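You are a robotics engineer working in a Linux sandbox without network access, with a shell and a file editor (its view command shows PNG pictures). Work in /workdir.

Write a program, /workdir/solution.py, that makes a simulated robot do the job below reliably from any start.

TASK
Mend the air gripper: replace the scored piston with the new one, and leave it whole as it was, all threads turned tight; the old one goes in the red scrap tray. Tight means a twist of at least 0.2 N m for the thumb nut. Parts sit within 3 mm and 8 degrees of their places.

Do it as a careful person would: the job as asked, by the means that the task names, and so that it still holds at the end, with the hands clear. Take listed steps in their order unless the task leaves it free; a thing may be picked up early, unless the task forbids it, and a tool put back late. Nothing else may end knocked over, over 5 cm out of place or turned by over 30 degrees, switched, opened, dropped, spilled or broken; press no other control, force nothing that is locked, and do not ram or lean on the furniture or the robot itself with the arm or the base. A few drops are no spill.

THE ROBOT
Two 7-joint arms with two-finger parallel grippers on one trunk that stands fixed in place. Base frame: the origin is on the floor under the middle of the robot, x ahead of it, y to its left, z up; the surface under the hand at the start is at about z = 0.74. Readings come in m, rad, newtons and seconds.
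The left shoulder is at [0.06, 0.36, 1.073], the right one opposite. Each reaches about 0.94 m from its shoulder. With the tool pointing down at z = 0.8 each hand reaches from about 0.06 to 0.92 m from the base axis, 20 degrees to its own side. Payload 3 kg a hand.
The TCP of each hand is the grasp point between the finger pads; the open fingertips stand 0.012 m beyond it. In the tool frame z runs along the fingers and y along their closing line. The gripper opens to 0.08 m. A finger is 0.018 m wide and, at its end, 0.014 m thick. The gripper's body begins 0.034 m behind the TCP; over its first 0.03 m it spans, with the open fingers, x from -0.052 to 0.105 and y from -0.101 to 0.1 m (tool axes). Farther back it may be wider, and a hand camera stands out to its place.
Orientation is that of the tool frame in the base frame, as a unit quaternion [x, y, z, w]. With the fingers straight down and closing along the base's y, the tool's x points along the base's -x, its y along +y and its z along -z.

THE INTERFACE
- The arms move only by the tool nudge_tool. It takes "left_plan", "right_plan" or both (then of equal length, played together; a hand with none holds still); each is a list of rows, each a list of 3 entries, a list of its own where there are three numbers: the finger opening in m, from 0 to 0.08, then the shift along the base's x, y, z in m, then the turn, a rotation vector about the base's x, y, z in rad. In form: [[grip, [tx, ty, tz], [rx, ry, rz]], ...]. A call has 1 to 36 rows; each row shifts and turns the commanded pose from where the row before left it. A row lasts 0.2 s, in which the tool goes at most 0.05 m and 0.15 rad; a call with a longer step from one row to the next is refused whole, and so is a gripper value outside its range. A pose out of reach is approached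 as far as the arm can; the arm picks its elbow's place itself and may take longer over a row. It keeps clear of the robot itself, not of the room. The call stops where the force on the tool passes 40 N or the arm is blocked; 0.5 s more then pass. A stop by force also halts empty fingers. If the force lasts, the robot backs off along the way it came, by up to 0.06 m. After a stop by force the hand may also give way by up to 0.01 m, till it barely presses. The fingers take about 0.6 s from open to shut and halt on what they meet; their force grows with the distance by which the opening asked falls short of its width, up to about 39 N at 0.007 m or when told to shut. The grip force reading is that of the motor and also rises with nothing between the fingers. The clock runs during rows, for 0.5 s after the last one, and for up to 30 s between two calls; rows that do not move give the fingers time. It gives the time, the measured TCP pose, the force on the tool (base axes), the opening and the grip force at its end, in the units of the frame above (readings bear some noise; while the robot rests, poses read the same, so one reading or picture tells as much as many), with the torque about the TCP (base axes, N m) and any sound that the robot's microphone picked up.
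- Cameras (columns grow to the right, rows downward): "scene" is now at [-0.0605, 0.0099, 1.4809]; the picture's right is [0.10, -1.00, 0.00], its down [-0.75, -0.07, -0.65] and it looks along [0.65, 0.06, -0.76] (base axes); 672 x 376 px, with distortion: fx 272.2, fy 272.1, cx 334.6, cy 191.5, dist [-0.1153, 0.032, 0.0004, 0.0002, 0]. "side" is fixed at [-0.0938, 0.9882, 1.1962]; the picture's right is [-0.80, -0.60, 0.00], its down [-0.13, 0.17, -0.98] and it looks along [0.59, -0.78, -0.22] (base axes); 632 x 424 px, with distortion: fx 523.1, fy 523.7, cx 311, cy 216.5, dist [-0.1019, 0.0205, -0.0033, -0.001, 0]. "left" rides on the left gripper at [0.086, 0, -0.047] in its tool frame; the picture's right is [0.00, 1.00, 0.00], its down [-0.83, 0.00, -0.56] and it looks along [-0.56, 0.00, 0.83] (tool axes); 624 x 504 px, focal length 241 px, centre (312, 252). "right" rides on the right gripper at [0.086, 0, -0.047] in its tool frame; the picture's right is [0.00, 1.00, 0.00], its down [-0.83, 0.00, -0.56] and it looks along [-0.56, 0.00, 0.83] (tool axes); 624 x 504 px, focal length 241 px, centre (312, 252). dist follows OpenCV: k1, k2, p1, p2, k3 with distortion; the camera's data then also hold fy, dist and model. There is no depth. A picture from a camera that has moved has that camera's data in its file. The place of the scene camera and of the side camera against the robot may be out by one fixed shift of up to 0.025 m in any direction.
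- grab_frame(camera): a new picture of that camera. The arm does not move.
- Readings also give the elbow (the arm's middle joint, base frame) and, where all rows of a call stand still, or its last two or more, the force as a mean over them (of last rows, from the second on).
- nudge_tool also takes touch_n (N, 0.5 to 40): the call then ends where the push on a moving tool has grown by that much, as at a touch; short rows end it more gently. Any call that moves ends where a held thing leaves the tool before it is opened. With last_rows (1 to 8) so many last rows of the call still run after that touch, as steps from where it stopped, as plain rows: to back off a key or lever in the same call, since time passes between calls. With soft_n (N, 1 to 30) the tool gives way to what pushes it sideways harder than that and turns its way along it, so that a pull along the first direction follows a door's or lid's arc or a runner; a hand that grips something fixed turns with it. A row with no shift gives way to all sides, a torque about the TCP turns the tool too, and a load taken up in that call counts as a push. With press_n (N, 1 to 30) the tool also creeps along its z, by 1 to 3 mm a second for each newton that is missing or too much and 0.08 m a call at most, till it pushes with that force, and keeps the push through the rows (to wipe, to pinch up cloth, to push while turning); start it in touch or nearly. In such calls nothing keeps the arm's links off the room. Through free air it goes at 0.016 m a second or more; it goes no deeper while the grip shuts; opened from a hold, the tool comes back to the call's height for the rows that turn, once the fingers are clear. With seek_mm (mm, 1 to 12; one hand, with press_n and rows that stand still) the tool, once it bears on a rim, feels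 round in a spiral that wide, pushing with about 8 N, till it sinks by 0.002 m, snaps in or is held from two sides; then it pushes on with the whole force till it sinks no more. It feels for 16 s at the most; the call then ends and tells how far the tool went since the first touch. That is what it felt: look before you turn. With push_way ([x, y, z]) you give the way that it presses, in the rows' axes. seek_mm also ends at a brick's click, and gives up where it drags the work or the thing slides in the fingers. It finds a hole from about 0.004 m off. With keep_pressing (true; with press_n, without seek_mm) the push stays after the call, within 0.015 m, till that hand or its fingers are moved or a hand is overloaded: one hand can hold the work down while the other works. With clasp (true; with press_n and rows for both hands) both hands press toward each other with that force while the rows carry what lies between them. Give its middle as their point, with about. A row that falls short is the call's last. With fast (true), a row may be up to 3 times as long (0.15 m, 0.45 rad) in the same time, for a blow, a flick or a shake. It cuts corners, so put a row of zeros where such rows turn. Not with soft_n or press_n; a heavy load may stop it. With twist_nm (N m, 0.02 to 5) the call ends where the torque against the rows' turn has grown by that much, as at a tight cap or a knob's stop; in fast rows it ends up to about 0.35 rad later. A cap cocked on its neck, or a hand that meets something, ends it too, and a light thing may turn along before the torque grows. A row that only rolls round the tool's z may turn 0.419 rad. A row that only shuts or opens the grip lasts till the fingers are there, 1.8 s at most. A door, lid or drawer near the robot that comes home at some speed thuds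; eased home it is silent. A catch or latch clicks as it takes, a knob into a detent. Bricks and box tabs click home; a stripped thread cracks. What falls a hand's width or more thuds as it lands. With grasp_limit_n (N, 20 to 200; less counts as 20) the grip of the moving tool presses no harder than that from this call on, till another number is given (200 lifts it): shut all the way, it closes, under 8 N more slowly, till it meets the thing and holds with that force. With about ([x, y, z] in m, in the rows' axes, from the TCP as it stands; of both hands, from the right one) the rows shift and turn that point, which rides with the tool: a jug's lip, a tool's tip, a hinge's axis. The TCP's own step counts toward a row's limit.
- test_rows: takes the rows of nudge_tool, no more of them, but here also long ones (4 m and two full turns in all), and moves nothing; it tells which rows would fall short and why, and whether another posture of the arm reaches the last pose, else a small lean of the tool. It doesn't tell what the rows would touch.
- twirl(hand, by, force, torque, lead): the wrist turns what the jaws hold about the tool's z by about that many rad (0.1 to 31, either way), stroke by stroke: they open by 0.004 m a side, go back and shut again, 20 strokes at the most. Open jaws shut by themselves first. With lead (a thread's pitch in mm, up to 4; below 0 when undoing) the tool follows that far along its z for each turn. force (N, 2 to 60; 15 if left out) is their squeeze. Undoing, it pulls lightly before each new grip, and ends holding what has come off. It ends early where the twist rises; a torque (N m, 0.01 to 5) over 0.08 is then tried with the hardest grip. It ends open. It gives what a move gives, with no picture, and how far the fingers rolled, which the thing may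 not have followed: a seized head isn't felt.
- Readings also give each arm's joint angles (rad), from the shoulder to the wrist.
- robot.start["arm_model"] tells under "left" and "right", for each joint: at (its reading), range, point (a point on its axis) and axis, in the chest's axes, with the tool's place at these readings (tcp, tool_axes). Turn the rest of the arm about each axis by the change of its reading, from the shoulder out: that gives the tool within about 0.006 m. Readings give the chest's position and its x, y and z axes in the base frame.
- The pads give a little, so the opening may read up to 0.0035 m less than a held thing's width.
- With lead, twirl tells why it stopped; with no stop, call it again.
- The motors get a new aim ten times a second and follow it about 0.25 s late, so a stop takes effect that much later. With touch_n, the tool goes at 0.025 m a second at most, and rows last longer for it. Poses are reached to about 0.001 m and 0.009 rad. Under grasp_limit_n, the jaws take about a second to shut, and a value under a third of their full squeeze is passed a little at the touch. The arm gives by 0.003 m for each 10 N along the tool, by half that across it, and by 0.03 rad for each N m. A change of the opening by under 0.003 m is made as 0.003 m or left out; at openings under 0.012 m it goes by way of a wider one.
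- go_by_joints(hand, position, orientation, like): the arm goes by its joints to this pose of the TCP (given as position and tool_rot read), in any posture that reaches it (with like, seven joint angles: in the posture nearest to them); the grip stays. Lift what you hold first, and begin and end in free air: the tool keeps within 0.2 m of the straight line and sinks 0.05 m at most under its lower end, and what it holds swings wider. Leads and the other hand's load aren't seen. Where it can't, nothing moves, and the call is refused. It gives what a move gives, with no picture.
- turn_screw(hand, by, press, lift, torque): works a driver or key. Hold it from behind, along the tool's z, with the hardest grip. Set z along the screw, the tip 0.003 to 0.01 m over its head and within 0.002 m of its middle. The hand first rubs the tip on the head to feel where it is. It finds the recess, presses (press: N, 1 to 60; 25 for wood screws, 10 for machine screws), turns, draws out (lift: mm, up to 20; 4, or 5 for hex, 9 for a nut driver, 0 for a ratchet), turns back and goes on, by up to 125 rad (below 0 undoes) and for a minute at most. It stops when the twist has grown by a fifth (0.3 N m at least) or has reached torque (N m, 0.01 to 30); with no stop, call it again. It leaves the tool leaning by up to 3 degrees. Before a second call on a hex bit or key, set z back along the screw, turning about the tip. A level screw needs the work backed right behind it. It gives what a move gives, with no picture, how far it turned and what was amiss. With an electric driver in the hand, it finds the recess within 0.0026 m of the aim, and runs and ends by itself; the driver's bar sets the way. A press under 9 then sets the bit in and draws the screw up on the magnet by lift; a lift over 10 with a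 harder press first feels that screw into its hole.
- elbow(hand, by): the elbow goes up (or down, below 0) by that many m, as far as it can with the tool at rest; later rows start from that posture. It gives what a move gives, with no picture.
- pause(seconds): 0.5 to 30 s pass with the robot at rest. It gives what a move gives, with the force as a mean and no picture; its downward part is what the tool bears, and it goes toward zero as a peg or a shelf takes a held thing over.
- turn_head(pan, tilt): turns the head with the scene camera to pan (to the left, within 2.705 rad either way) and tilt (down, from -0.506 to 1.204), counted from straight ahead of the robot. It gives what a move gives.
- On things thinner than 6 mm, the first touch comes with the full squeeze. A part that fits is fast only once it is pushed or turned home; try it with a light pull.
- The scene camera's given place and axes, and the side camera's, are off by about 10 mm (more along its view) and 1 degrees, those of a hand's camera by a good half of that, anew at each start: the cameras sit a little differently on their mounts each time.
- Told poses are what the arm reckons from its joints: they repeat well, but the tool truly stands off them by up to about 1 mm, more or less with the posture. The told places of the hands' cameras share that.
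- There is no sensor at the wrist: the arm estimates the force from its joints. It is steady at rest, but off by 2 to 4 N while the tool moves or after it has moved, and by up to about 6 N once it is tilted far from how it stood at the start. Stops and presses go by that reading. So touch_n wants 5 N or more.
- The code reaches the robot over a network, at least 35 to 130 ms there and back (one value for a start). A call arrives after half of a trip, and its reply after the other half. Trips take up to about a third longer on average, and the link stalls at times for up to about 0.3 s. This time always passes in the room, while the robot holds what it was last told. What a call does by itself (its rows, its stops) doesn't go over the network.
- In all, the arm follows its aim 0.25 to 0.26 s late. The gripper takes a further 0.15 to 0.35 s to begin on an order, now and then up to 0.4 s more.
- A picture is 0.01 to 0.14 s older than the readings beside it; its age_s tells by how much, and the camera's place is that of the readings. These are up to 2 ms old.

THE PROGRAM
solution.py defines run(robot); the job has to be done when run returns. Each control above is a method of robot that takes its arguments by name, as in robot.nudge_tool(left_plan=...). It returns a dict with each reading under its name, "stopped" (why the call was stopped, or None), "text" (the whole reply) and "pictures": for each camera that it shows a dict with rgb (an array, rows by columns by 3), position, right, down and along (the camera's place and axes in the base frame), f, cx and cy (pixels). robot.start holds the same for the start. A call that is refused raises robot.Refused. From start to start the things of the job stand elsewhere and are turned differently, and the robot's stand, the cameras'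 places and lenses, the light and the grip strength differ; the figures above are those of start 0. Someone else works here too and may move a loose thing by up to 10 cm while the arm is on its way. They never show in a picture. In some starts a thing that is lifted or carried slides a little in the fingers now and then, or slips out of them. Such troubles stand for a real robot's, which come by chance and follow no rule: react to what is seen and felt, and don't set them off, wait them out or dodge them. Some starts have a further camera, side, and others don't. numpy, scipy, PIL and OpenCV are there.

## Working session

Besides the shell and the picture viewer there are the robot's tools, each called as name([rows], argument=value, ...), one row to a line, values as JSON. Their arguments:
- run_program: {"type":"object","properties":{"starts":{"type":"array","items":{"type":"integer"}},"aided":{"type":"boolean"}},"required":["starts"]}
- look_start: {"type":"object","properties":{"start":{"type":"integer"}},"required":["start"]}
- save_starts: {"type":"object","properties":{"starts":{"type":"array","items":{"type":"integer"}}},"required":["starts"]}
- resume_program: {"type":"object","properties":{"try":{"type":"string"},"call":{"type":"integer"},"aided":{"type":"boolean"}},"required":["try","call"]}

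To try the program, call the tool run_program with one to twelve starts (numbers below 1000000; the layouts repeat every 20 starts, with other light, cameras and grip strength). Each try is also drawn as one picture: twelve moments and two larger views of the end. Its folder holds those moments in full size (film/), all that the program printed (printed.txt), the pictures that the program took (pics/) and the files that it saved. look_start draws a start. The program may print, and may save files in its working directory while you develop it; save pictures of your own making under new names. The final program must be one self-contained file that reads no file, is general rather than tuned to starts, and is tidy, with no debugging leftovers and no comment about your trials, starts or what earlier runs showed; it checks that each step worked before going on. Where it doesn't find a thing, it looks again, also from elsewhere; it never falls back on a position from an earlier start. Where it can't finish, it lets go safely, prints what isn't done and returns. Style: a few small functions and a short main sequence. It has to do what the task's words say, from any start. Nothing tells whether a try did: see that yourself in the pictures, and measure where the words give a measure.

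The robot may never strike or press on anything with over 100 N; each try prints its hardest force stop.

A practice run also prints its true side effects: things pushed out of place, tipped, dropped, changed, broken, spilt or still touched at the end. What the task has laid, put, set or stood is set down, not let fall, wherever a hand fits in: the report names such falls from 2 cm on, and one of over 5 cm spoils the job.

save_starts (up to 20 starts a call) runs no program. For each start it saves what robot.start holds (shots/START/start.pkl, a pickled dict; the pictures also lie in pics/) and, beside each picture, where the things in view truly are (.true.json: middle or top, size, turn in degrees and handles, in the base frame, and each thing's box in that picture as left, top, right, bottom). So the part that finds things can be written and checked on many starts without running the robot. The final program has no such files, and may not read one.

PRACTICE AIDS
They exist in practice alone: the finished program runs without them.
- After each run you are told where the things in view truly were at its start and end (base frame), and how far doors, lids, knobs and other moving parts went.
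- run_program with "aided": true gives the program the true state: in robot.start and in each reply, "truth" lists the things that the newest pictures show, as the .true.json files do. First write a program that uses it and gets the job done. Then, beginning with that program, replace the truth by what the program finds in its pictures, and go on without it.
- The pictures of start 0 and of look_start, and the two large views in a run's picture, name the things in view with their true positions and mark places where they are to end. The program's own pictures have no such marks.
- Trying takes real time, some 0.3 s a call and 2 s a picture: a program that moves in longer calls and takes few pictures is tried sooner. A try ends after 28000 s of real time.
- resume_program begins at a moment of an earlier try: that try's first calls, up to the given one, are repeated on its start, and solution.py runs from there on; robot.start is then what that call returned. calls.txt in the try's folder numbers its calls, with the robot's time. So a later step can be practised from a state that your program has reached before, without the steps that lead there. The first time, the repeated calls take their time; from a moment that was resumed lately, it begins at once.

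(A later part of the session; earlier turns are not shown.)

run_program(starts=[23,32,33,34,35,36,37,38,40,41], aided=true)

```text
start 23: the program ran to its end; ended at 259 s after 476 calls; force stops 0; side effects: none; picture: runs/019_start23/film.png
truly, at the start (base frame, m): new piston middle [0.436, 0.134, 0.77], turned 161.0 degrees; guide plate middle [0.57, 0.15, 0.813], turned -90.0 degrees; brass wedge middle [0.57, 0.15, 0.82], turned -90.0 degrees; gripper jaw middle [0.57, 0.119, 0.847], turned -90.0 degrees; gripper jaw middle [0.57, 0.181, 0.847], turned 90.0 degrees; cover plate middle [0.57, 0.15, 0.834], turned -90.0 degrees; thumb nut middle [0.57, 0.22, 0.848], turned -90.0 degrees; thumb nut middle [0.57, 0.08, 0.848], turned -90.0 degrees; scrap top [0.56, -0.19, 0.744], turned -90.0 degrees; leaflet middle [0.805, 0.254, 0.873], turned -108.0 degrees; red scrap tray middle [0.56, -0.19, 0.757], turned -90.0 degrees
truly, at the end (base frame, m): new piston middle [0.436, 0.134, 0.77], turned 161.0 degrees; guide plate middle [0.57, 0.15, 0.813], turned -90.0 degrees; brass wedge middle [0.57, 0.15, 0.82], turned -90.0 degrees; gripper jaw middle [0.57, 0.119, 0.847], turned -90.0 degrees; gripper jaw middle [0.57, 0.181, 0.847], turned 90.0 degrees; cover plate middle [0.57, 0.15, 0.834], turned -90.0 degrees; thumb nut middle [0.57, 0.22, 0.848], turned -108.0 degrees; thumb nut middle [0.57, 0.08, 0.848], turned -90.0 degrees; scrap top [0.56, -0.19, 0.744], turned -90.0 degrees; leaflet middle [0.805, 0.254, 0.873], turned -108.0 degrees
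0 0 -70: 0.25 row 4: joint 4 at its  | -45: 0.25 row 6: joint 5, 6 at i | -20: 0.25 row 4: joint 4 at its  | 0: 0.25 row 4: joint 4 at its  | 20: 0.25 row 4: joint 4 at its 
-90 0 -70: 0.25 row 4: joint 4 at its  | -45: 0.25 row 4: joint 4 at its  | -20: 0.25 row 4: joint 4 at its  | 0: 0.25 row 4: joint 4 at its  | 20: 0.25 row 4: joint 4 at its 
-180 0 -70: 0.27 row 3: joint 4 at its  | -45: 0.25 row 6: joint 5, 6 at i | -20: 0.29 row 4: joint 4 at its  | 0: 0.29 row 4: joint 4 at its  | 20: 0.29 row 4: joint 4 at its 
60 0 -70: 0.25 row 4: joint 4 at its  | -45: 0.25 row 4: joint 4 at its  | -20: 0.25 row 4: joint 4 at its  | 0: 0.25 row 4: joint 4 at its  | 20: 0.25 row 4: joint 4 at its 
-90 40 -70: 0.25 row 3: the arm would m | -45: 0.25 row 2: the arm would m | -20: 0.26 row 6: joint 2, 4 at i | 0: 0.26 row 6: joint 2, 4 at i | 20: 0.25 row 6: joint 4 at its 
-90 -25 -70: 0.21  | -45: 0.21  | -20: 0.25 row 5: joint 4 at its  | 0: 0.25 row 4: joint 4 at its  | 20: 0.25 row 4: joint 4 at its 
squeeze 50.1 1.61/2/-134/7s 1.61/2/-134/7s 1.61/2/-134/7s 1.61/2/-133/7s 1.61/2/-133/7s 1.61/2/-134/7s 1.61/2/-134/7s 1.61/2/-134/8s 1.61/3/-132/16s 1.61/2/-133/8s 1.61/2/-134/8s 1.61/3/-132/17s 1.61/3/-132/17s 1.61/2/-133/8s END -108.0

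start 32: the program ran to its end; ended at 219 s after 63 calls; force stops 0; side effects: none; picture: runs/019_start32/film.png
truly, at the start (base frame, m): new piston middle [0.625, 0.257, 0.77], turned -164.0 degrees; guide plate middle [0.62, 0.1, 0.813], turned -90.0 degrees; brass wedge middle [0.62, 0.1, 0.82], turned -90.0 degrees; gripper jaw middle [0.62, 0.069, 0.847], turned -90.0 degrees; gripper jaw middle [0.62, 0.13, 0.847], turned 90.0 degrees; cover plate middle [0.62, 0.1, 0.834], turned -90.0 degrees; thumb nut middle [0.62, 0.17, 0.848], turned -90.0 degrees; thumb nut middle [0.62, 0.03, 0.848], turned -90.0 degrees; scrap top [0.61, -0.24, 0.744], turned -90.0 degrees; red scrap tray middle [0.61, -0.24, 0.757], turned -90.0 degrees
truly, at the end (base frame, m): new piston middle [0.625, 0.257, 0.77], turned -164.0 degrees; guide plate middle [0.62, 0.1, 0.813], turned -90.0 degrees; brass wedge middle [0.62, 0.1, 0.82], turned -90.0 degrees; gripper jaw middle [0.62, 0.069, 0.847], turned -90.0 degrees; gripper jaw middle [0.62, 0.13, 0.847], turned 90.0 degrees; cover plate middle [0.62, 0.1, 0.834], turned -90.0 degrees; thumb nut middle [0.62, 0.17, 0.848], turned -108.0 degrees; thumb nut middle [0.62, 0.03, 0.848], turned -90.0 degrees; scrap top [0.61, -0.24, 0.744], turned -90.0 degrees; leaflet middle [0.93, 0.029, 0.873], turned -88.0 degrees
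squeeze 49.4 1.61/2/-134/7s 1.61/2/-133/7s 1.61/2/-134/7s 1.61/2/-134/7s 1.61/2/-134/7s 1.61/2/-133/7s 1.61/2/-133/7s 1.61/2/-134/8s 1.61/2/-134/8s 1.61/2/-134/8s 1.61/2/-134/8s 1.61/2/-133/8s 1.61/2/-134/8s 1.61/2/-134/8s END -108.0

start 33: the program ran to its end; ended at 219 s after 64 calls; force stops 0; side effects: none; picture: runs/019_start33/film.png
truly, at the start (base frame, m): new piston middle [0.544, 0.221, 0.77], turned -11.0 degrees; guide plate middle [0.62, 0.1, 0.813], turned -90.0 degrees; brass wedge middle [0.62, 0.1, 0.82], turned -90.0 degrees; gripper jaw middle [0.62, 0.069, 0.847], turned -90.0 degrees; gripper jaw middle [0.62, 0.131, 0.847], turned 90.0 degrees; cover plate middle [0.62, 0.1, 0.834], turned -90.0 degrees; thumb nut middle [0.62, 0.17, 0.848], turned -90.0 degrees; thumb nut middle [0.62, 0.03, 0.848], turned -90.0 degrees; scrap top [0.61, -0.24, 0.744], turned -90.0 degrees; red scrap tray middle [0.61, -0.24, 0.757], turned -90.0 degrees; leaflet middle [0.788, 0.239, 0.873], turned -89.0 degrees
truly, at the end (base frame, m): new piston middle [0.544, 0.221, 0.77], turned -11.0 degrees; guide plate middle [0.62, 0.1, 0.813], turned -90.0 degrees; brass wedge middle [0.62, 0.1, 0.82], turned -90.0 degrees; gripper jaw middle [0.62, 0.069, 0.847], turned -90.0 degrees; gripper jaw middle [0.62, 0.131, 0.847], turned 90.0 degrees; cover plate middle [0.62, 0.1, 0.834], turned -90.0 degrees; thumb nut middle [0.62, 0.17, 0.848], turned -110.0 degrees; thumb nut middle [0.62, 0.03, 0.848], turned -90.0 degrees; scrap top [0.61, -0.24, 0.744], turned -90.0 degrees; leaflet middle [0.788, 0.239, 0.873], turned -89.0 degrees
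squeeze 40.5 1.61/2/-134/7s 1.61/2/-133/7s 1.61/2/-134/7s 1.61/2/-134/7s 1.61/2/-134/7s 1.61/2/-134/7s 1.10/3/-125/14s T-108 1.61/2/-133/8s 1.61/2/-134/8s 1.61/2/-134/8s 1.61/2/-133/8s 1.61/2/-134/7s 1.61/2/-133/8s 1.61/2/-134/8s END -110.0

start 34: the program ran to its end; ended at 265 s after 476 calls; force stops 0; side effects: none; picture: runs/019_start34/film.png
truly, at the start (base frame, m): new piston middle [0.667, 0.109, 0.77], turned -148.0 degrees; guide plate middle [0.57, 0.15, 0.813], turned -90.0 degrees; brass wedge middle [0.57, 0.15, 0.82], turned -90.0 degrees; gripper jaw middle [0.57, 0.119, 0.847], turned -90.0 degrees; gripper jaw middle [0.57, 0.18, 0.847], turned 90.0 degrees; cover plate middle [0.57, 0.15, 0.834], turned -90.0 degrees; thumb nut middle [0.57, 0.22, 0.848], turned -90.0 degrees; thumb nut middle [0.57, 0.08, 0.848], turned -90.0 degrees; scrap top [0.56, -0.19, 0.744], turned -90.0 degrees; red scrap tray middle [0.56, -0.19, 0.757], turned -90.0 degrees
truly, at the end (base frame, m): new piston middle [0.667, 0.109, 0.77], turned -148.0 degrees; guide plate middle [0.57, 0.15, 0.813], turned -90.0 degrees; brass wedge middle [0.57, 0.15, 0.82], turned -90.0 degrees; gripper jaw middle [0.57, 0.119, 0.847], turned -90.0 degrees; gripper jaw middle [0.57, 0.18, 0.847], turned 90.0 degrees; cover plate middle [0.57, 0.15, 0.834], turned -90.0 degrees; thumb nut middle [0.57, 0.22, 0.848], turned -110.0 degrees; thumb nut middle [0.57, 0.08, 0.848], turned -90.0 degrees; scrap top [0.56, -0.19, 0.744], turned -90.0 degrees; leaflet middle [0.889, 0.08, 0.873], turned -83.0 degrees
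0 0 -70: 0.25 row 4: joint 4 at its  | -45: 0.25 row 4: joint 4 at its  | -20: 0.25 row 4: joint 4 at its  | 0: 0.25 row 4: joint 4 at its  | 20: 0.25 row 4: joint 4 at its 
-90 0 -70: 0.25 row 4: joint 4 at its  | -45: 0.25 row 4: joint 4 at its  | -20: 0.25 row 4: joint 4 at its  | 0: 0.25 row 4: joint 4 at its  | 20: 0.25 row 4: joint 4 at its 
-180 0 -70: 0.27 row 3: joint 4 at its  | -45: 0.25 row 4: joint 4 at its  | -20: 0.29 row 4: joint 4 at its  | 0: 0.29 row 4: joint 4 at its  | 20: 0.29 row 4: joint 4 at its 
60 0 -70: 0.25 row 4: joint 4 at its  | -45: 0.25 row 6: joint 5, 6 at i | -20: 0.25 row 4: joint 4 at its  | 0: 0.25 row 4: joint 4 at its  | 20: 0.25 row 4: joint 4 at its 
-90 40 -70: 0.25 row 3: the arm would m | -45: 0.25 row 2: the arm would m | -20: 0.26 row 6: joint 2, 4 at i | 0: 0.26 row 6: joint 2, 4 at i | 20: 0.25 row 6: the arm would m
-90 -25 -70: 0.21  | -45: 0.21  | -20: 0.25 row 6: joint 1, 6 at i | 0: 0.25 row 4: joint 4 at its  | 20: 0.25 row 4: joint 4 at its 
squeeze 40.3 1.61/2/-134/7s 1.61/2/-134/7s 1.61/2/-133/7s 1.61/2/-134/7s 1.61/2/-134/7s 1.61/2/-134/7s 1.61/2/-134/7s 1.61/2/-134/9s 1.61/2/-134/8s 1.61/2/-134/8s 1.61/2/-134/8s 1.61/2/-134/8s 1.61/2/-133/10s 1.61/2/-133/8s END -110.0

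start 35: the program ran to its end; ended at 231 s after 64 calls; force stops 0; side effects: none; picture: runs/019_start35/film.png
truly, at the start (base frame, m): new piston middle [0.422, 0.058, 0.77], turned 113.0 degrees; guide plate middle [0.57, 0.05, 0.813], turned -90.0 degrees; brass wedge middle [0.57, 0.05, 0.82], turned -90.0 degrees; gripper jaw middle [0.57, 0.019, 0.847], turned -90.0 degrees; gripper jaw middle [0.57, 0.081, 0.847], turned 90.0 degrees; cover plate middle [0.57, 0.05, 0.834], turned -90.0 degrees; thumb nut middle [0.57, 0.12, 0.848], turned -90.0 degrees; thumb nut middle [0.57, -0.02, 0.848], turned -90.0 degrees; scrap top [0.56, -0.29, 0.744], turned -90.0 degrees; leaflet middle [0.781, 0.136, 0.873], turned -106.0 degrees; red scrap tray middle [0.56, -0.29, 0.757], turned -90.0 degrees
truly, at the end (base frame, m): new piston middle [0.422, 0.058, 0.77], turned 113.0 degrees; guide plate middle [0.57, 0.05, 0.813], turned -90.0 degrees; brass wedge middle [0.57, 0.05, 0.82], turned -90.0 degrees; gripper jaw middle [0.57, 0.019, 0.847], turned -90.0 degrees; gripper jaw middle [0.57, 0.081, 0.847], turned 90.0 degrees; cover plate middle [0.57, 0.05, 0.834], turned -90.0 degrees; thumb nut middle [0.57, 0.12, 0.848], turned -109.0 degrees; thumb nut middle [0.57, -0.02, 0.848], turned -90.0 degrees; scrap top [0.56, -0.29, 0.744], turned -90.0 degrees; leaflet middle [0.781, 0.136, 0.873], turned -106.0 degrees
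squeeze 40.8 1.61/2/-134/7s 1.61/2/-134/7s 1.61/2/-133/7s 1.61/2/-134/7s 1.61/2/-134/7s 1.61/2/-134/8s 1.61/2/-134/7s 0.94/2/-63/14s T-106 1.61/3/-133/17s 1.61/2/-134/8s 1.61/2/-134/8s 1.61/2/-133/7s 1.61/2/-134/8s 1.61/2/-134/8s END -109.0

start 36: the program ran to its end; ended at 221 s after 63 calls; force stops 0; side effects: none; picture: runs/019_start36/film.png
truly, at the start (base frame, m): new piston middle [0.563, 0.367, 0.77], turned 85.0 degrees; guide plate middle [0.62, 0.1, 0.813], turned -90.0 degrees; brass wedge middle [0.62, 0.1, 0.82], turned -90.0 degrees; gripper jaw middle [0.62, 0.069, 0.847], turned -90.0 degrees; gripper jaw middle [0.62, 0.13, 0.847], turned 90.0 degrees; cover plate middle [0.62, 0.1, 0.834], turned -90.0 degrees; thumb nut middle [0.62, 0.17, 0.848], turned -90.0 degrees; thumb nut middle [0.62, 0.03, 0.848], turned -90.0 degrees; scrap top [0.61, -0.24, 0.744], turned -90.0 degrees; red scrap tray middle [0.61, -0.24, 0.757], turned -90.0 degrees
truly, at the end (base frame, m): new piston middle [0.563, 0.367, 0.77], turned 85.0 degrees; guide plate middle [0.62, 0.1, 0.813], turned -90.0 degrees; gripper jaw middle [0.62, 0.069, 0.847], turned -90.0 degrees; gripper jaw middle [0.62, 0.13, 0.847], turned 90.0 degrees; cover plate middle [0.62, 0.1, 0.834], turned -90.0 degrees; thumb nut middle [0.62, 0.17, 0.848], turned -110.0 degrees; thumb nut middle [0.62, 0.03, 0.848], turned -90.0 degrees; scrap top [0.61, -0.24, 0.744], turned -90.0 degrees; leaflet middle [0.821, 0.168, 0.873], turned -89.0 degrees
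squeeze 39.9 1.61/2/-134/7s 1.61/2/-134/7s 1.61/2/-133/7s 1.61/2/-134/7s 1.61/2/-133/7s 1.61/2/-134/7s 1.61/2/-134/8s 1.61/3/-133/17s 1.61/2/-133/8s 1.61/2/-133/8s 1.61/2/-134/8s 1.61/2/-134/8s 1.61/2/-133/8s 1.61/2/-134/8s END -110.0

start 37: the program ran to its end; ended at 226 s after 63 calls; force stops 0; side effects: none; picture: runs/019_start37/film.png
truly, at the start (base frame, m): new piston middle [0.387, 0.052, 0.77], turned -118.0 degrees; guide plate middle [0.57, -0.05, 0.813], turned -90.0 degrees; brass wedge middle [0.57, -0.05, 0.82], turned -90.0 degrees; gripper jaw middle [0.57, -0.081, 0.847], turned -90.0 degrees; gripper jaw middle [0.57, -0.02, 0.847], turned 90.0 degrees; cover plate middle [0.57, -0.05, 0.834], turned -90.0 degrees; thumb nut middle [0.57, 0.02, 0.848], turned -90.0 degrees; thumb nut middle [0.57, -0.12, 0.848], turned -90.0 degrees; scrap top [0.56, -0.39, 0.744], turned -90.0 degrees; leaflet middle [0.748, -0.052, 0.873], turned -95.0 degrees; red scrap tray middle [0.56, -0.39, 0.757], turned -90.0 degrees
truly, at the end (base frame, m): new piston middle [0.387, 0.052, 0.77], turned -118.0 degrees; guide plate middle [0.57, -0.05, 0.813], turned -90.0 degrees; brass wedge middle [0.57, -0.05, 0.82], turned -90.0 degrees; gripper jaw middle [0.57, -0.081, 0.847], turned -90.0 degrees; gripper jaw middle [0.57, -0.02, 0.847], turned 90.0 degrees; cover plate middle [0.57, -0.05, 0.834], turned -90.0 degrees; thumb nut middle [0.57, 0.02, 0.848], turned -110.0 degrees; thumb nut middle [0.57, -0.12, 0.848], turned -90.0 degrees; scrap top [0.56, -0.39, 0.744], turned -90.0 degrees; leaflet middle [0.748, -0.052, 0.873], turned -95.0 degrees; red scrap tray middle [0.56, -0.39, 0.757], turned -90.0 degrees
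squeeze 37.9 1.61/2/-134/7s 1.61/2/-134/7s 1.61/2/-133/7s 1.61/2/-134/7s 1.61/2/-134/7s 1.61/2/-133/7s 1.61/2/-134/7s 1.61/2/-101/16s 1.61/2/-133/8s 1.61/2/-134/8s 1.61/2/-134/7s 1.61/2/-134/8s 1.61/2/-134/8s 1.61/3/-132/16s END -110.0

start 38: the program ran to its end; ended at 223 s after 63 calls; force stops 0; side effects: none; picture: runs/019_start38/film.png
truly, at the start (base frame, m): new piston middle [0.58, 0.241, 0.77], turned -80.0 degrees; guide plate middle [0.62, 0.0, 0.813], turned -90.0 degrees; brass wedge middle [0.62, 0.0, 0.82], turned -90.0 degrees; gripper jaw middle [0.62, -0.031, 0.847], turned -90.0 degrees; gripper jaw middle [0.62, 0.03, 0.847], turned 90.0 degrees; cover plate middle [0.62, 0.0, 0.834], turned -90.0 degrees; thumb nut middle [0.62, 0.07, 0.848], turned -90.0 degrees; thumb nut middle [0.62, -0.07, 0.848], turned -90.0 degrees; scrap top [0.61, -0.34, 0.744], turned -90.0 degrees; red scrap tray middle [0.61, -0.34, 0.757], turned -90.0 degrees
truly, at the end (base frame, m): new piston middle [0.58, 0.241, 0.77], turned -80.0 degrees; guide plate middle [0.62, 0.0, 0.813], turned -90.0 degrees; brass wedge middle [0.62, 0.0, 0.82], turned -90.0 degrees; gripper jaw middle [0.62, -0.031, 0.847], turned -90.0 degrees; gripper jaw middle [0.62, 0.03, 0.847], turned 90.0 degrees; cover plate middle [0.62, 0.0, 0.834], turned -90.0 degrees; thumb nut middle [0.62, 0.07, 0.848], turned -108.0 degrees; thumb nut middle [0.62, -0.07, 0.848], turned -90.0 degrees; scrap top [0.61, -0.34, 0.744], turned -90.0 degrees; leaflet middle [0.844, 0.073, 0.873], turned -110.0 degrees
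squeeze 51.8 1.61/2/-134/7s 1.61/2/-134/7s 1.61/2/-134/7s 1.61/2/-134/7s 1.61/2/-134/7s 1.61/2/-134/7s 1.61/2/-134/8s 1.61/2/-134/8s 1.61/2/-134/8s 1.61/2/-133/8s 1.61/3/-132/17s 1.61/2/-134/7s 1.61/2/-134/8s 1.61/2/-134/8s END -108.0

start 40: the program ran to its end; ended at 243 s after 478 calls; force stops 0; side effects: none; picture: runs/019_start40/film.png
truly, at the start (base frame, m): new piston middle [0.652, 0.164, 0.77], turned 118.0 degrees; guide plate middle [0.57, 0.15, 0.813], turned -90.0 degrees; brass wedge middle [0.57, 0.15, 0.82], turned -90.0 degrees; gripper jaw middle [0.57, 0.119, 0.847], turned -90.0 degrees; gripper jaw middle [0.57, 0.18, 0.847], turned 90.0 degrees; cover plate middle [0.57, 0.15, 0.834], turned -90.0 degrees; thumb nut middle [0.57, 0.22, 0.848], turned -90.0 degrees; thumb nut middle [0.57, 0.08, 0.848], turned -90.0 degrees; scrap top [0.56, -0.19, 0.744], turned -90.0 degrees; red scrap tray middle [0.56, -0.19, 0.757], turned -90.0 degrees; leaflet middle [0.83, 0.179, 0.873], turned -78.0 degrees
truly, at the end (base frame, m): new piston middle [0.652, 0.164, 0.77], turned 118.0 degrees; guide plate middle [0.57, 0.15, 0.813], turned -90.0 degrees; gripper jaw middle [0.57, 0.119, 0.847], turned -90.0 degrees; gripper jaw middle [0.57, 0.18, 0.847], turned 90.0 degrees; cover plate middle [0.57, 0.15, 0.834], turned -90.0 degrees; thumb nut middle [0.57, 0.22, 0.848], turned -107.0 degrees; thumb nut middle [0.57, 0.08, 0.848], turned -90.0 degrees; scrap top [0.56, -0.19, 0.744], turned -90.0 degrees; leaflet middle [0.83, 0.179, 0.873], turned -78.0 degrees
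0 0 -70: 0.25 row 4: joint 4 at its  | -45: 0.25 row 4: joint 4 at its  | -20: 0.25 row 4: joint 4 at its  | 0: 0.25 row 4: joint 4 at its  | 20: 0.25 row 4: joint 4 at its 
-90 0 -70: 0.25 row 4: joint 4 at its  | -45: 0.25 row 4: joint 4 at its  | -20: 0.25 row 4: joint 4 at its  | 0: 0.25 row 4: joint 4 at its  | 20: 0.25 row 4: joint 4 at its 
-180 0 -70: 0.25 row 4: joint 4 at its  | -45: 0.25 row 3: joint 4 at its  | -20: 0.29 row 4: joint 4 at its  | 0: 0.29 row 4: joint 4 at its  | 20: 0.29 row 4: joint 4 at its 
60 0 -70: 0.25 row 4: joint 4 at its  | -45: 0.25 row 4: joint 4 at its  | -20: 0.25 row 4: joint 4 at its  | 0: 0.25 row 4: joint 4 at its  | 20: 0.25 row 4: joint 4 at its 
-90 40 -70: 0.25 row 3: the arm would m | -45: 0.25 row 2: the arm would m | -20: 0.26 row 5: the arm would m | 0: 0.26 row 6: joint 2, 4 at i | 20: 0.25 row 6: joint 4 at its 
-90 -25 -70: 0.21  | -45: 0.21  | -20: 0.25 row 5: joint 4 at its  | 0: 0.25 row 4: joint 4 at its  | 20: 0.25 row 4: joint 4 at its 
squeeze 46.7 1.61/2/-134/7s 1.61/2/-134/7s 1.61/2/-133/7s 1.61/2/-134/7s 1.61/2/-134/7s 1.61/2/-134/7s 1.61/2/-134/7s 1.61/2/-133/8s 1.61/2/-134/8s 1.61/2/-134/8s 1.61/2/-134/8s 1.61/2/-134/8s 1.61/2/-134/8s 1.61/2/-134/8s END -107.0

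start 41: the program ran to its end; ended at 218 s after 63 calls; force stops 0; side effects: none; picture: runs/019_start41/film.png
truly, at the start (base frame, m): new piston middle [0.608, 0.26, 0.77], turned -168.0 degrees; guide plate middle [0.62, 0.1, 0.813], turned -90.0 degrees; brass wedge middle [0.62, 0.1, 0.82], turned -90.0 degrees; gripper jaw middle [0.62, 0.069, 0.847], turned -90.0 degrees; gripper jaw middle [0.62, 0.13, 0.847], turned 90.0 degrees; cover plate middle [0.62, 0.1, 0.834], turned -90.0 degrees; thumb nut middle [0.62, 0.17, 0.848], turned -90.0 degrees; thumb nut middle [0.62, 0.03, 0.848], turned -90.0 degrees; scrap top [0.61, -0.24, 0.744], turned -90.0 degrees; red scrap tray middle [0.61, -0.24, 0.757], turned -90.0 degrees; leaflet middle [0.836, 0.089, 0.873], turned -80.0 degrees
truly, at the end (base frame, m): new piston middle [0.608, 0.26, 0.77], turned -168.0 degrees; guide plate middle [0.62, 0.1, 0.813], turned -90.0 degrees; brass wedge middle [0.62, 0.1, 0.82], turned -90.0 degrees; gripper jaw middle [0.62, 0.069, 0.847], turned -90.0 degrees; gripper jaw middle [0.62, 0.13, 0.847], turned 90.0 degrees; cover plate middle [0.62, 0.1, 0.834], turned -90.0 degrees; thumb nut middle [0.62, 0.17, 0.848], turned -109.0 degrees; thumb nut middle [0.62, 0.03, 0.848], turned -90.0 degrees; scrap top [0.61, -0.24, 0.744], turned -90.0 degrees; leaflet middle [0.836, 0.089, 0.873], turned -80.0 degrees
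squeeze 41.0 1.61/2/-134/7s 1.61/2/-134/7s 1.61/2/-134/7s 1.61/2/-134/7s 1.61/2/-134/7s 1.61/2/-134/7s 1.61/2/-134/8s 1.61/2/-134/7s 1.61/3/-132/17s 1.61/2/-134/8s 1.61/2/-134/8s 1.61/2/-134/8s 1.61/2/-134/8s 1.61/2/-133/9s END -109.0
```

```bash
cd /workdir; wc -l src/*.py; cat src/a_head.py src/b_geom.py src/c_shapes.py
```

```text
   23 src/a_head.py
   75 src/b_geom.py
   21 src/c_shapes.py
  129 src/d_see.py
  107 src/e_arm.py
  211 src/f_bench.py
  249 src/g_handle.py
   60 src/h_main.py
  875 total
"""Mend the air gripper: take it apart, change the piston and build it up again.

Every part has a model of a few convex pieces. The models are fitted to the hand cameras' pictures to find the
parts, in the fingers too, and make the height map by which grasps, routes and places to put things are chosen.
"""
import itertools
from typing import NamedTuple

import cv2
import numpy as np
from scipy.spatial import ConvexHull
from scipy.spatial.transform import Rotation

TABLE = 0.74
MM, DEG = 0.001, np.pi / 180
RANDOM = np.random.default_rng(0)
inv = np.linalg.inv


class Trouble(Exception):
    """A step has not gone as it should."""


# ---------------------------------------------------------------- models

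def pose(place=(0, 0, 0), turn=(0, 0, 0)):
    matrix = np.eye(4)
    matrix[:3, :3], matrix[:3, 3] = Rotation.from_rotvec(turn).as_matrix(), place
    return matrix


def apply(matrix, points):
    return np.asarray(points) @ matrix[:3, :3].T + matrix[:3, 3]


def turn_of(matrix):
    return Rotation.from_matrix(matrix[:3, :3]).as_rotvec()


def prism(xs, outline):
    return [(x, y, z) for x in xs for y, z in outline]


def box(*spans):
    return list(itertools.product(*spans))


def lathe(*outline, y=0):
    angles = np.linspace(0, 2 * np.pi, 10 + int(outline[0][0] / 2) * 2, endpoint=False)
    return [(radius * np.cos(a), y + radius * np.sin(a), z) for a in angles for radius, z in outline]


def twice(*pieces):
    return [np.multiply(piece, (sign, sign, 1)) for piece in pieces for sign in (1, -1)]


class Shape:
    """Convex pieces, given by their corners in mm, with points along their edges and throughout their bulk."""

    def __init__(self, colours, *pieces):
        self.colours = tuple(colours.split())
        self.pieces = [np.array(piece) * MM for piece in pieces]
        hulls = [ConvexHull(piece) for piece in self.pieces]
        planes = [np.unique(hull.equations.round(6), axis=0) for hull in hulls]
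        self.planes, self.firsts = np.vstack(planes), np.cumsum([0] + [len(p) for p in planes[:-1]])
        edges = np.array([sample for hull in hulls for sample in self.edge_samples(hull)])
        at, _, one, other = edges.transpose(1, 0, 2)
        joints = [self.contains(at + 0.1 * MM * (a * one + b * other)) for a, b in ((1, -1), (-1, 1), (1, 1))]
        self.edges = edges[~np.any(joints, axis=0)].transpose(1, 0, 2)
        low, high = at.min(0), at.max(0)
        grid = np.array(box(*(np.arange(a + MM, b, 6 * MM) for a, b in zip(low, high))))
        self.bulk = np.vstack([grid[self.contains(grid)], self.edges[0, ::2], *self.pieces])
        self.middle, self.size = (low + high) / 2, high - low

    @staticmethod
    def edge_samples(hull):
        """Point, direction and the two faces' normals, every 2 mm along the edges."""
        for face, k in box(range(len(hull.simplices)), range(3)):
            one, other = hull.equations[[face, hull.neighbors[face, k]], :3]
            if hull.neighbors[face, k] > face and one @ other < 0.999:
                a, b = hull.points[np.delete(hull.simplices[face], k)]
                count = int(np.linalg.norm(b - a) / (2 * MM)) + 1
                yield from ((a + (b - a) * (i + 0.5) / count, (b - a) / count, one, other) for i in range(count))

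    def heights(self, points):
        return points @ self.planes[:, :3].T + self.planes[:, 3]

    def contains(self, points):
        return (np.maximum.reduceat(self.heights(points), self.firsts, axis=1) < 0).any(1)

    def hides(self, eye, points):
        a, b = self.heights(eye) + 0.2 * MM, self.heights(points) + 0.2 * MM
        cut = np.clip(a / (a - b + 1e-12), 0, 1)
        enter = np.maximum.reduceat(np.where(a > 0, np.where(b > 0, 1, cut), 0), self.firsts, axis=1)
        leave = np.minimum.reduceat(np.where(b > 0, cut, 1), self.firsts, axis=1)
        return (enter < leave).any(1)


BODY = Shape("steel black", box((-50, 50), (-115.3, 115.3), (0, 10)), box((-27, 27), (-84.6, 84.6), (10, 56)),
             lathe((20.6, 24), (20.6, 56.15)), *twice(lathe((4, 56), (4, 106.5), (2.2, 110), y=70)))
GUIDE = Shape("orange", box((-26.7, 26.7), (-85.2, 85.2), (0, 12)),
              *twice(box((13.6, 26.7), (-56.3, 56.3), (12, 19.8)), box((-26.7, 26.7), (56.3, 85.2), (12, 34))))
COVER = Shape("steel", *twice(box((13.4, 27), (-40.3, 40.3), (0.3, 8.3)), box((-27, 27), (40.3, 85.2), (0.3, 8.3))))
NUT = Shape("brass", lathe((8.8, 0.2), (8.8, 8.5)), lathe((12.7, 8.5), (12.7, 21.1)), lathe((4.5, 0), (4.5, 21.3)))
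WEDGE = Shape("brass", prism((-12, 12), [(-18.1, 0), (18.1, 0), (9, 16.7), (-9, 16.7)]), lathe((5.5, 0), (5.5, 16.9)))
JAW = (prism((-12, 12), [(-9.4, 0), (19.4, 0), (19.4, 21), (-19.6, 21)]),
       prism((-12, 12), [(-14.5, 21), (0.4, 21), (0.4, 64), (-4.5, 78), (-14.5, 78)]),
       box((-11.3, 11.3), (-17.3, -14.5), (51, 75.7)))
PISTON = (lathe((19.5, 0.2), (19.5, 12.4), (18.2, 14)), lathe((20, 5), (20, 10.6)),
          lathe((6.9, 14), (6.9, 46.8), (5, 48.7)), lathe((5, 48.7), (5, 58.9), (3.8, 60.2)))
TRAY = Shape("red", box((-57, 57), (-72, 72), (0, 4)),
             *twice(box((57, 60), (-75, 75), (0, 35)), box((-57, 57), (72, 75), (0, 35))))
PAD = Shape("black", box((-8.6, 8.6), (0, 9.6), (-5.7, 9.7)))
FINGER = Shape("steel", box((-8.6, 8.6), (9.6, 14.7), (-5.7, 9.9)), box((-9.8, 9.8), (12, 26.4), (-37, -23.4)),
               prism((-9.8, 9.8), [(8.5, -5.7), (15.2, -5.7), (26.4, -23.4), (17.6, -23.4)]))
PALM = Shape("steel", box((-20, 20), (-101, 101), (-100, -36)))
HOUSING = Shape("steel", box((-27, 27), (-101, 101), (-70, -34)), box((-52, 105), (-45, 45), (-100, -50)),
                box((-55, 55), (-55, 55), (-160, -100)),
                [(x, y, z) for y in (-25, 25) for x, z in ((74, -50), (95, -34), (105, -34), (105, -50))])
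```

```bash
cd /workdir; cat src/d_see.py src/e_arm.py
```

```text
# ---------------------------------------------------------------- seeing

# The logarithms of red over green, of blue over green and of green, each less that of the table.
COLOURS = {"table": (0, 0, -0.1), "steel": (0.21, 0.11, 0.2), "black": (0.13, 0.03, -1), "brass": (0.33, -0.55, 0),
           "orange": (0.75, -0.45, 0), "red": (0.95, 0.1, -0.7), "tan": (0.42, -0.12, 0), "blue": (-0.5, 0.35, 0),
           "green": (-0.35, -0.22, -0.3)}
FINE = 3, 3, 1.5, 1.5, 0.7, 0.7, 0.7, 0.7


def smooth(image, blur):
    return cv2.GaussianBlur(image.astype(np.float32), (0, 0), blur)


def slopes(image, blur):
    image = smooth(image, blur) * (blur + 0.7)
    return cv2.Sobel(image, -1, 1, 0, scale=0.3), cv2.Sobel(image, -1, 0, 1, scale=0.3)


def sample(image, pixels):
    return cv2.remap(image, pixels.astype(np.float32), None, cv2.INTER_LINEAR)


class View:
    """A picture, the camera's pose, and the things that are known to stand in it, as (shape, pose)."""

    def __init__(self, picture, camera, things):
        self.rgb, self.camera, self.things = picture["rgb"], camera, things
        self.focal, self.centre = picture["f"], np.array([picture["cx"], picture["cy"]])
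        red, green, blue = np.log(smooth(self.rgb, 1) + 8).transpose(2, 0, 1)
        tones = np.dstack([red - green, blue - green, green])
        greenish = (red + blue - 2 * green < -0.17) & (red - green < -0.05)
        tones -= np.median(tones[greenish], axis=0) if greenish.any() else 0
        self.labels = np.argmin([(tones - np.float32(c)) ** 2 @ np.float32((1, 1, 0.06)) for c in COLOURS.values()], 0)
        self.cues = {}

    def mask(self, *colours):
        return np.isin(self.labels, [list(COLOURS).index(colour) for colour in colours]).astype(np.float32)

    def covered(self, things):
        cover = np.zeros(self.labels.shape, np.uint8)
        for shape, place in things:
            for piece in shape.pieces:
                cv2.fillConvexPoly(cover, cv2.convexHull(np.int32(self.project(apply(place, piece)))), 1)
        return cv2.dilate(cover, np.ones((7, 7)))

    def filled(self, shape, place):
        """How much of the shape's area in the picture has the shape's colours."""
        area = self.covered([(shape, place)]) > self.covered(self.things)
        return self.mask(*shape.colours)[area].sum() / (area.sum() + 1)

    def project(self, points):
        points = apply(inv(self.camera), points)
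        return points[..., :2] / np.maximum(points[..., 2:], MM) * self.focal + self.centre

    def shows(self, points, things):
        pixels = self.project(points)
        seen = ((pixels > 3) & (pixels < np.subtract(self.labels.shape[::-1], 4))).all(1)
        for shape, place in things:
            seen[seen] = ~shape.hides(apply(inv(place), self.camera[:3, 3]), apply(inv(place), points[seen]))
        return seen

    def outline(self, shape, place, others):
        """A shape's visible edges: points, their outward normals, which lie on its silhouette, and their length."""
        at, along, one, other = shape.edges @ place[:3, :3].T
        at = at + place[:3, 3]
        fronts = [((at - self.camera[:3, 3]) * normal).sum(1) < 0 for normal in (one, other)]
        rim = fronts[0] != fronts[1]
        pixels = self.project(at)
        across = (self.project(at + along) - pixels)[:, ::-1] * (1, -1)
        length = np.linalg.norm(across, axis=1) + 1e-9
        across *= (np.sign(((self.project(at + MM * (one + other)) - pixels) * across).sum(1)) / length)[:, None]
        keep = (rim | fronts[0] & ((one * other).sum(1) < 0.8)) & (RANDOM.random(len(at)) < length)
        keep[keep] = self.shows(at[keep], self.things + others)
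        return at[keep], across[keep], rim[keep], length[keep].clip(1, 40).sum()

    def match(self, shape, points, across, rim, blur):
        """How well each edge point lies on an edge of the picture, with the shape's colour on its inner side."""
        if blur not in self.cues:
            u, v = slopes(np.sqrt(self.rgb + 4.0), blur)
            self.cues[blur] = np.dstack([(u * u).sum(2), 2 * (u * v).sum(2), (v * v).sum(2)])
        if (shape.colours, blur) not in self.cues:
            self.cues[shape.colours, blur] = np.dstack(slopes(self.mask(*shape.colours), blur))
        pixels, (u, v) = self.project(points), across.T
        edge = np.sqrt(np.abs((sample(self.cues[blur], pixels) * np.c_[u * u, u * v, v * v]).sum(2)))
        return edge / (edge + 2.5) - 0.4 * rim * (sample(self.cues[shape.colours, blur], pixels) * across).sum(2)


class Fit(NamedTuple):
    """A model's place, how well it matches the pictures, from 0 to 1, and along how many pixels of outline."""
    place: np.ndarray
    match: float = 0
    length: float = 0


def best_first(fits, merit=lambda found: 0):
    """Rank the fits. One that shows much less outline than another counts for less."""
    fits = list(fits)
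    ample = 0.7 * max(found.length for found in fits) + 1
    return sorted(fits, key=lambda found: -found.match * min(found.length / ample, 1) - merit(found))


def fit(views, items, others, frame, spread, blurs=FINE, count=300):
    """Shift and turn the items together, in the frame's axes, till they match the views; others may hide them.

    The spread, in mm and degrees, says how far they may be off. Gives the fit of the first item.
    """
    spread = np.repeat((MM, DEG), 3) * spread
    tries = RANDOM.normal(size=(3 * count, 6)) * spread
    tries[0], motion, last = 0, np.eye(4), None
    for blur in blurs:
        if blur != last:
            moved, last = [(shape, motion @ place) for shape, place in items], blur
            outlines = [(view, item[0], *view.outline(*item, moved + others)) for view in views for item in moved]
            outlines = [(view, shape, apply(inv(motion @ frame), at), *rest)
                        for view, shape, at, *rest in outlines if len(at)]
            if sum(len(outline[2]) for outline in outlines) < 15:
                return Fit(moved[0][1])
        turns = frame[:3, :3] @ Rotation.from_rotvec(tries[:, 3:]).as_matrix()
        shifts = apply(frame, tries[:, None, :3])
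        match = np.hstack([view.match(shape, at @ turns.transpose(0, 2, 1) + shifts, across, rim, blur)
                           for view, shape, at, across, rim, _ in outlines]).mean(1)
        order = np.argsort(0.004 * ((tries / (spread + 1e-12)) ** 2).sum(1) - match)
        best = tries[order[:count // 12]]
        motion = frame @ pose(best[0, :3], best[0, 3:]) @ inv(frame)
        a, b, c = best[RANDOM.integers(len(best), size=(3, count))]
        tries = np.vstack([best, a + 0.6 * (b - c) + RANDOM.normal(size=(count, 6)) * spread * 0.03 * blur])
    return Fit(motion @ items[0][1], match[order[0]], sum(outline[-1] for outline in outlines))


# ---------------------------------------------------------------- the arms

WORK_YAW = -90
SHOULDER, REACH = (0.06, 0.36), 0.79
CAMERA = pose((0.086, 0, -0.047), (0, -34.2 * DEG, 0)) @ pose(turn=(0, 0, 90 * DEG))


class Hand(NamedTuple):
    """A pose of the TCP, with its yaw and its lean about the closing line in degrees, and the opening."""
    x: float
    y: float
    z: float
    yaw: float = WORK_YAW
    lean: float = 0
    grip: float = 0.08

    @classmethod
    def at(cls, place, grip):
        yaw, lean = np.arctan2(-place[0, 1], place[1, 1]) / DEG, np.arctan2(place[2, 0], -place[2, 2]) / DEG
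        return cls(*place[:3, 3], wrapped(yaw), lean, grip)

    @property
    def pose(self):
        return pose(self[:3], (0, 0, self.yaw * DEG)) @ pose(turn=(0, (180 + self.lean) * DEG, 0))

    def but(self, up=0, **changes):
        return self._replace(**{"z": self.z + up, **changes})

    def steps_to(self, goal, step, turn=8):
        change = np.subtract(goal, self)[:5]
        count = int(0.9999 * max(np.linalg.norm(change[:3]) / step, np.hypot(*change[3:]) / turn)) + 1
        return [Hand(*(self[:5] + change * (k + 1) / count), goal.grip) for k in range(count)]


def wrapped(yaw):
    return (yaw + 225) % 360 - 225


def fingers(place, gap):
    sides = [place @ pose(turn=(0, 0, angle)) @ pose((0, gap / 2, 0)) for angle in (0, np.pi)]
    return box((PAD, FINGER), sides)


class Arm:
    def __init__(self, robot, side):
        self.robot, self.side = robot, side
        self.sign = 1 if side == "left" else -1
        self.rest = Hand(0.38, 0.52 * self.sign, 1.1, yaw=0)
        self.read(robot.start)
        self.aim, self.hand = self.pose, Hand.at(self.pose, min(self.gap, 0.08))
        # The fingers in the picture show how the camera really sits on its mount.
        view, own = View(robot.start["pictures"][side], CAMERA, []), [(PALM, pose()), *fingers(pose(), self.gap)]
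        self.mount = inv(fit([view], own, [], pose(), (5, 5, 5, 0.3, 0.3, 0.3), (8, 8, 5, 5) + FINE).place) @ CAMERA

    def read(self, reply):
        own = {key[len(self.side) + 1:]: value for key, value in reply.items() if key.startswith(self.side)}
        self.pose = pose(own["position"], Rotation.from_quat(own["tool_rot"]).as_rotvec())
        self.force, self.twist = np.linalg.norm(own["contact_force"]), own["moment"][2]
        self.gap, self.squeeze = own["finger_gap"], own["gripper_force"]

    def holds(self):
        return self.hand.grip == 0 and self.gap > 0.005 and self.squeeze > 15

    def plan(self, hands):
        poses = [self.aim] + [hand.pose for hand in hands]
        return {self.side + "_plan": [[float(hand.grip), (b - a)[:3, 3].tolist(), turn_of(b @ inv(a)).tolist()]
                                      for hand, a, b in zip(hands, poses, poses[1:])]}

    def move(self, *hands, step=0.045, turn=8, **stops):
        """Go through the poses, and tell whether something stopped the arm."""
        path = [self.hand]
        for hand in hands:
            path += path[-1].steps_to(hand, step, turn)
        while len(path) > 1:
            rows, path = path[:36], path[35:]
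            reply = self.robot.nudge_tool(**self.plan(rows), **stops)
            self.read(reply)
            self.hand, self.aim = rows[-1], rows[-1].pose
            shift, turn = (self.pose - self.aim)[:3, 3], turn_of(self.pose @ inv(self.aim))
            if reply["stopped"] or np.linalg.norm(shift) > 0.015 or np.linalg.norm(turn) > 0.1:
                self.hand, self.aim = Hand.at(self.pose, 0 if self.squeeze > 15 else rows[-1].grip), self.pose
                return True
            if self.force < 5:  # the robot's commanded pose drifts, so keep track of it while nothing pushes
                self.aim = pose(turn=turn - 0.7 * turn.clip(-0.01, 0.01)) @ self.aim
                self.aim[:3, 3] = self.pose[:3, 3] - 0.7 * shift.clip(-MM, MM)
        return False

    def seek(self):
        """Feel round for the way down, pressing lightly."""
        still = {self.side + "_plan": [[0, [0, 0, 0], [0, 0, 0]]] * 2}
        self.read(self.robot.nudge_tool(**still, press_n=8, seek_mm=3, push_way=[0, 0, -1]))
        self.hand, self.aim = Hand.at(self.pose, 0), self.pose

    def spans(self, hand):
        wrist = apply(hand.pose, (0, 0, -0.2))[:2] * (1, self.sign)
        return 0.2 < np.linalg.norm(wrist - SHOULDER) < REACH and -200 < hand.yaw * self.sign < 95

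    def reaches(self, hand):
        rows = [Hand(*np.add(self.hand, hand) / 2), hand]
        return "every row is in reach" in self.robot.test_rows(**self.plan(rows))["text"]

    def look(self):
        self.read(self.robot.pause(seconds=0.5))
        picture = self.robot.grab_frame(camera=self.side)["pictures"][self.side]
        return View(picture, self.pose @ self.mount, [(PALM, self.pose), *fingers(self.pose, self.gap)])
```

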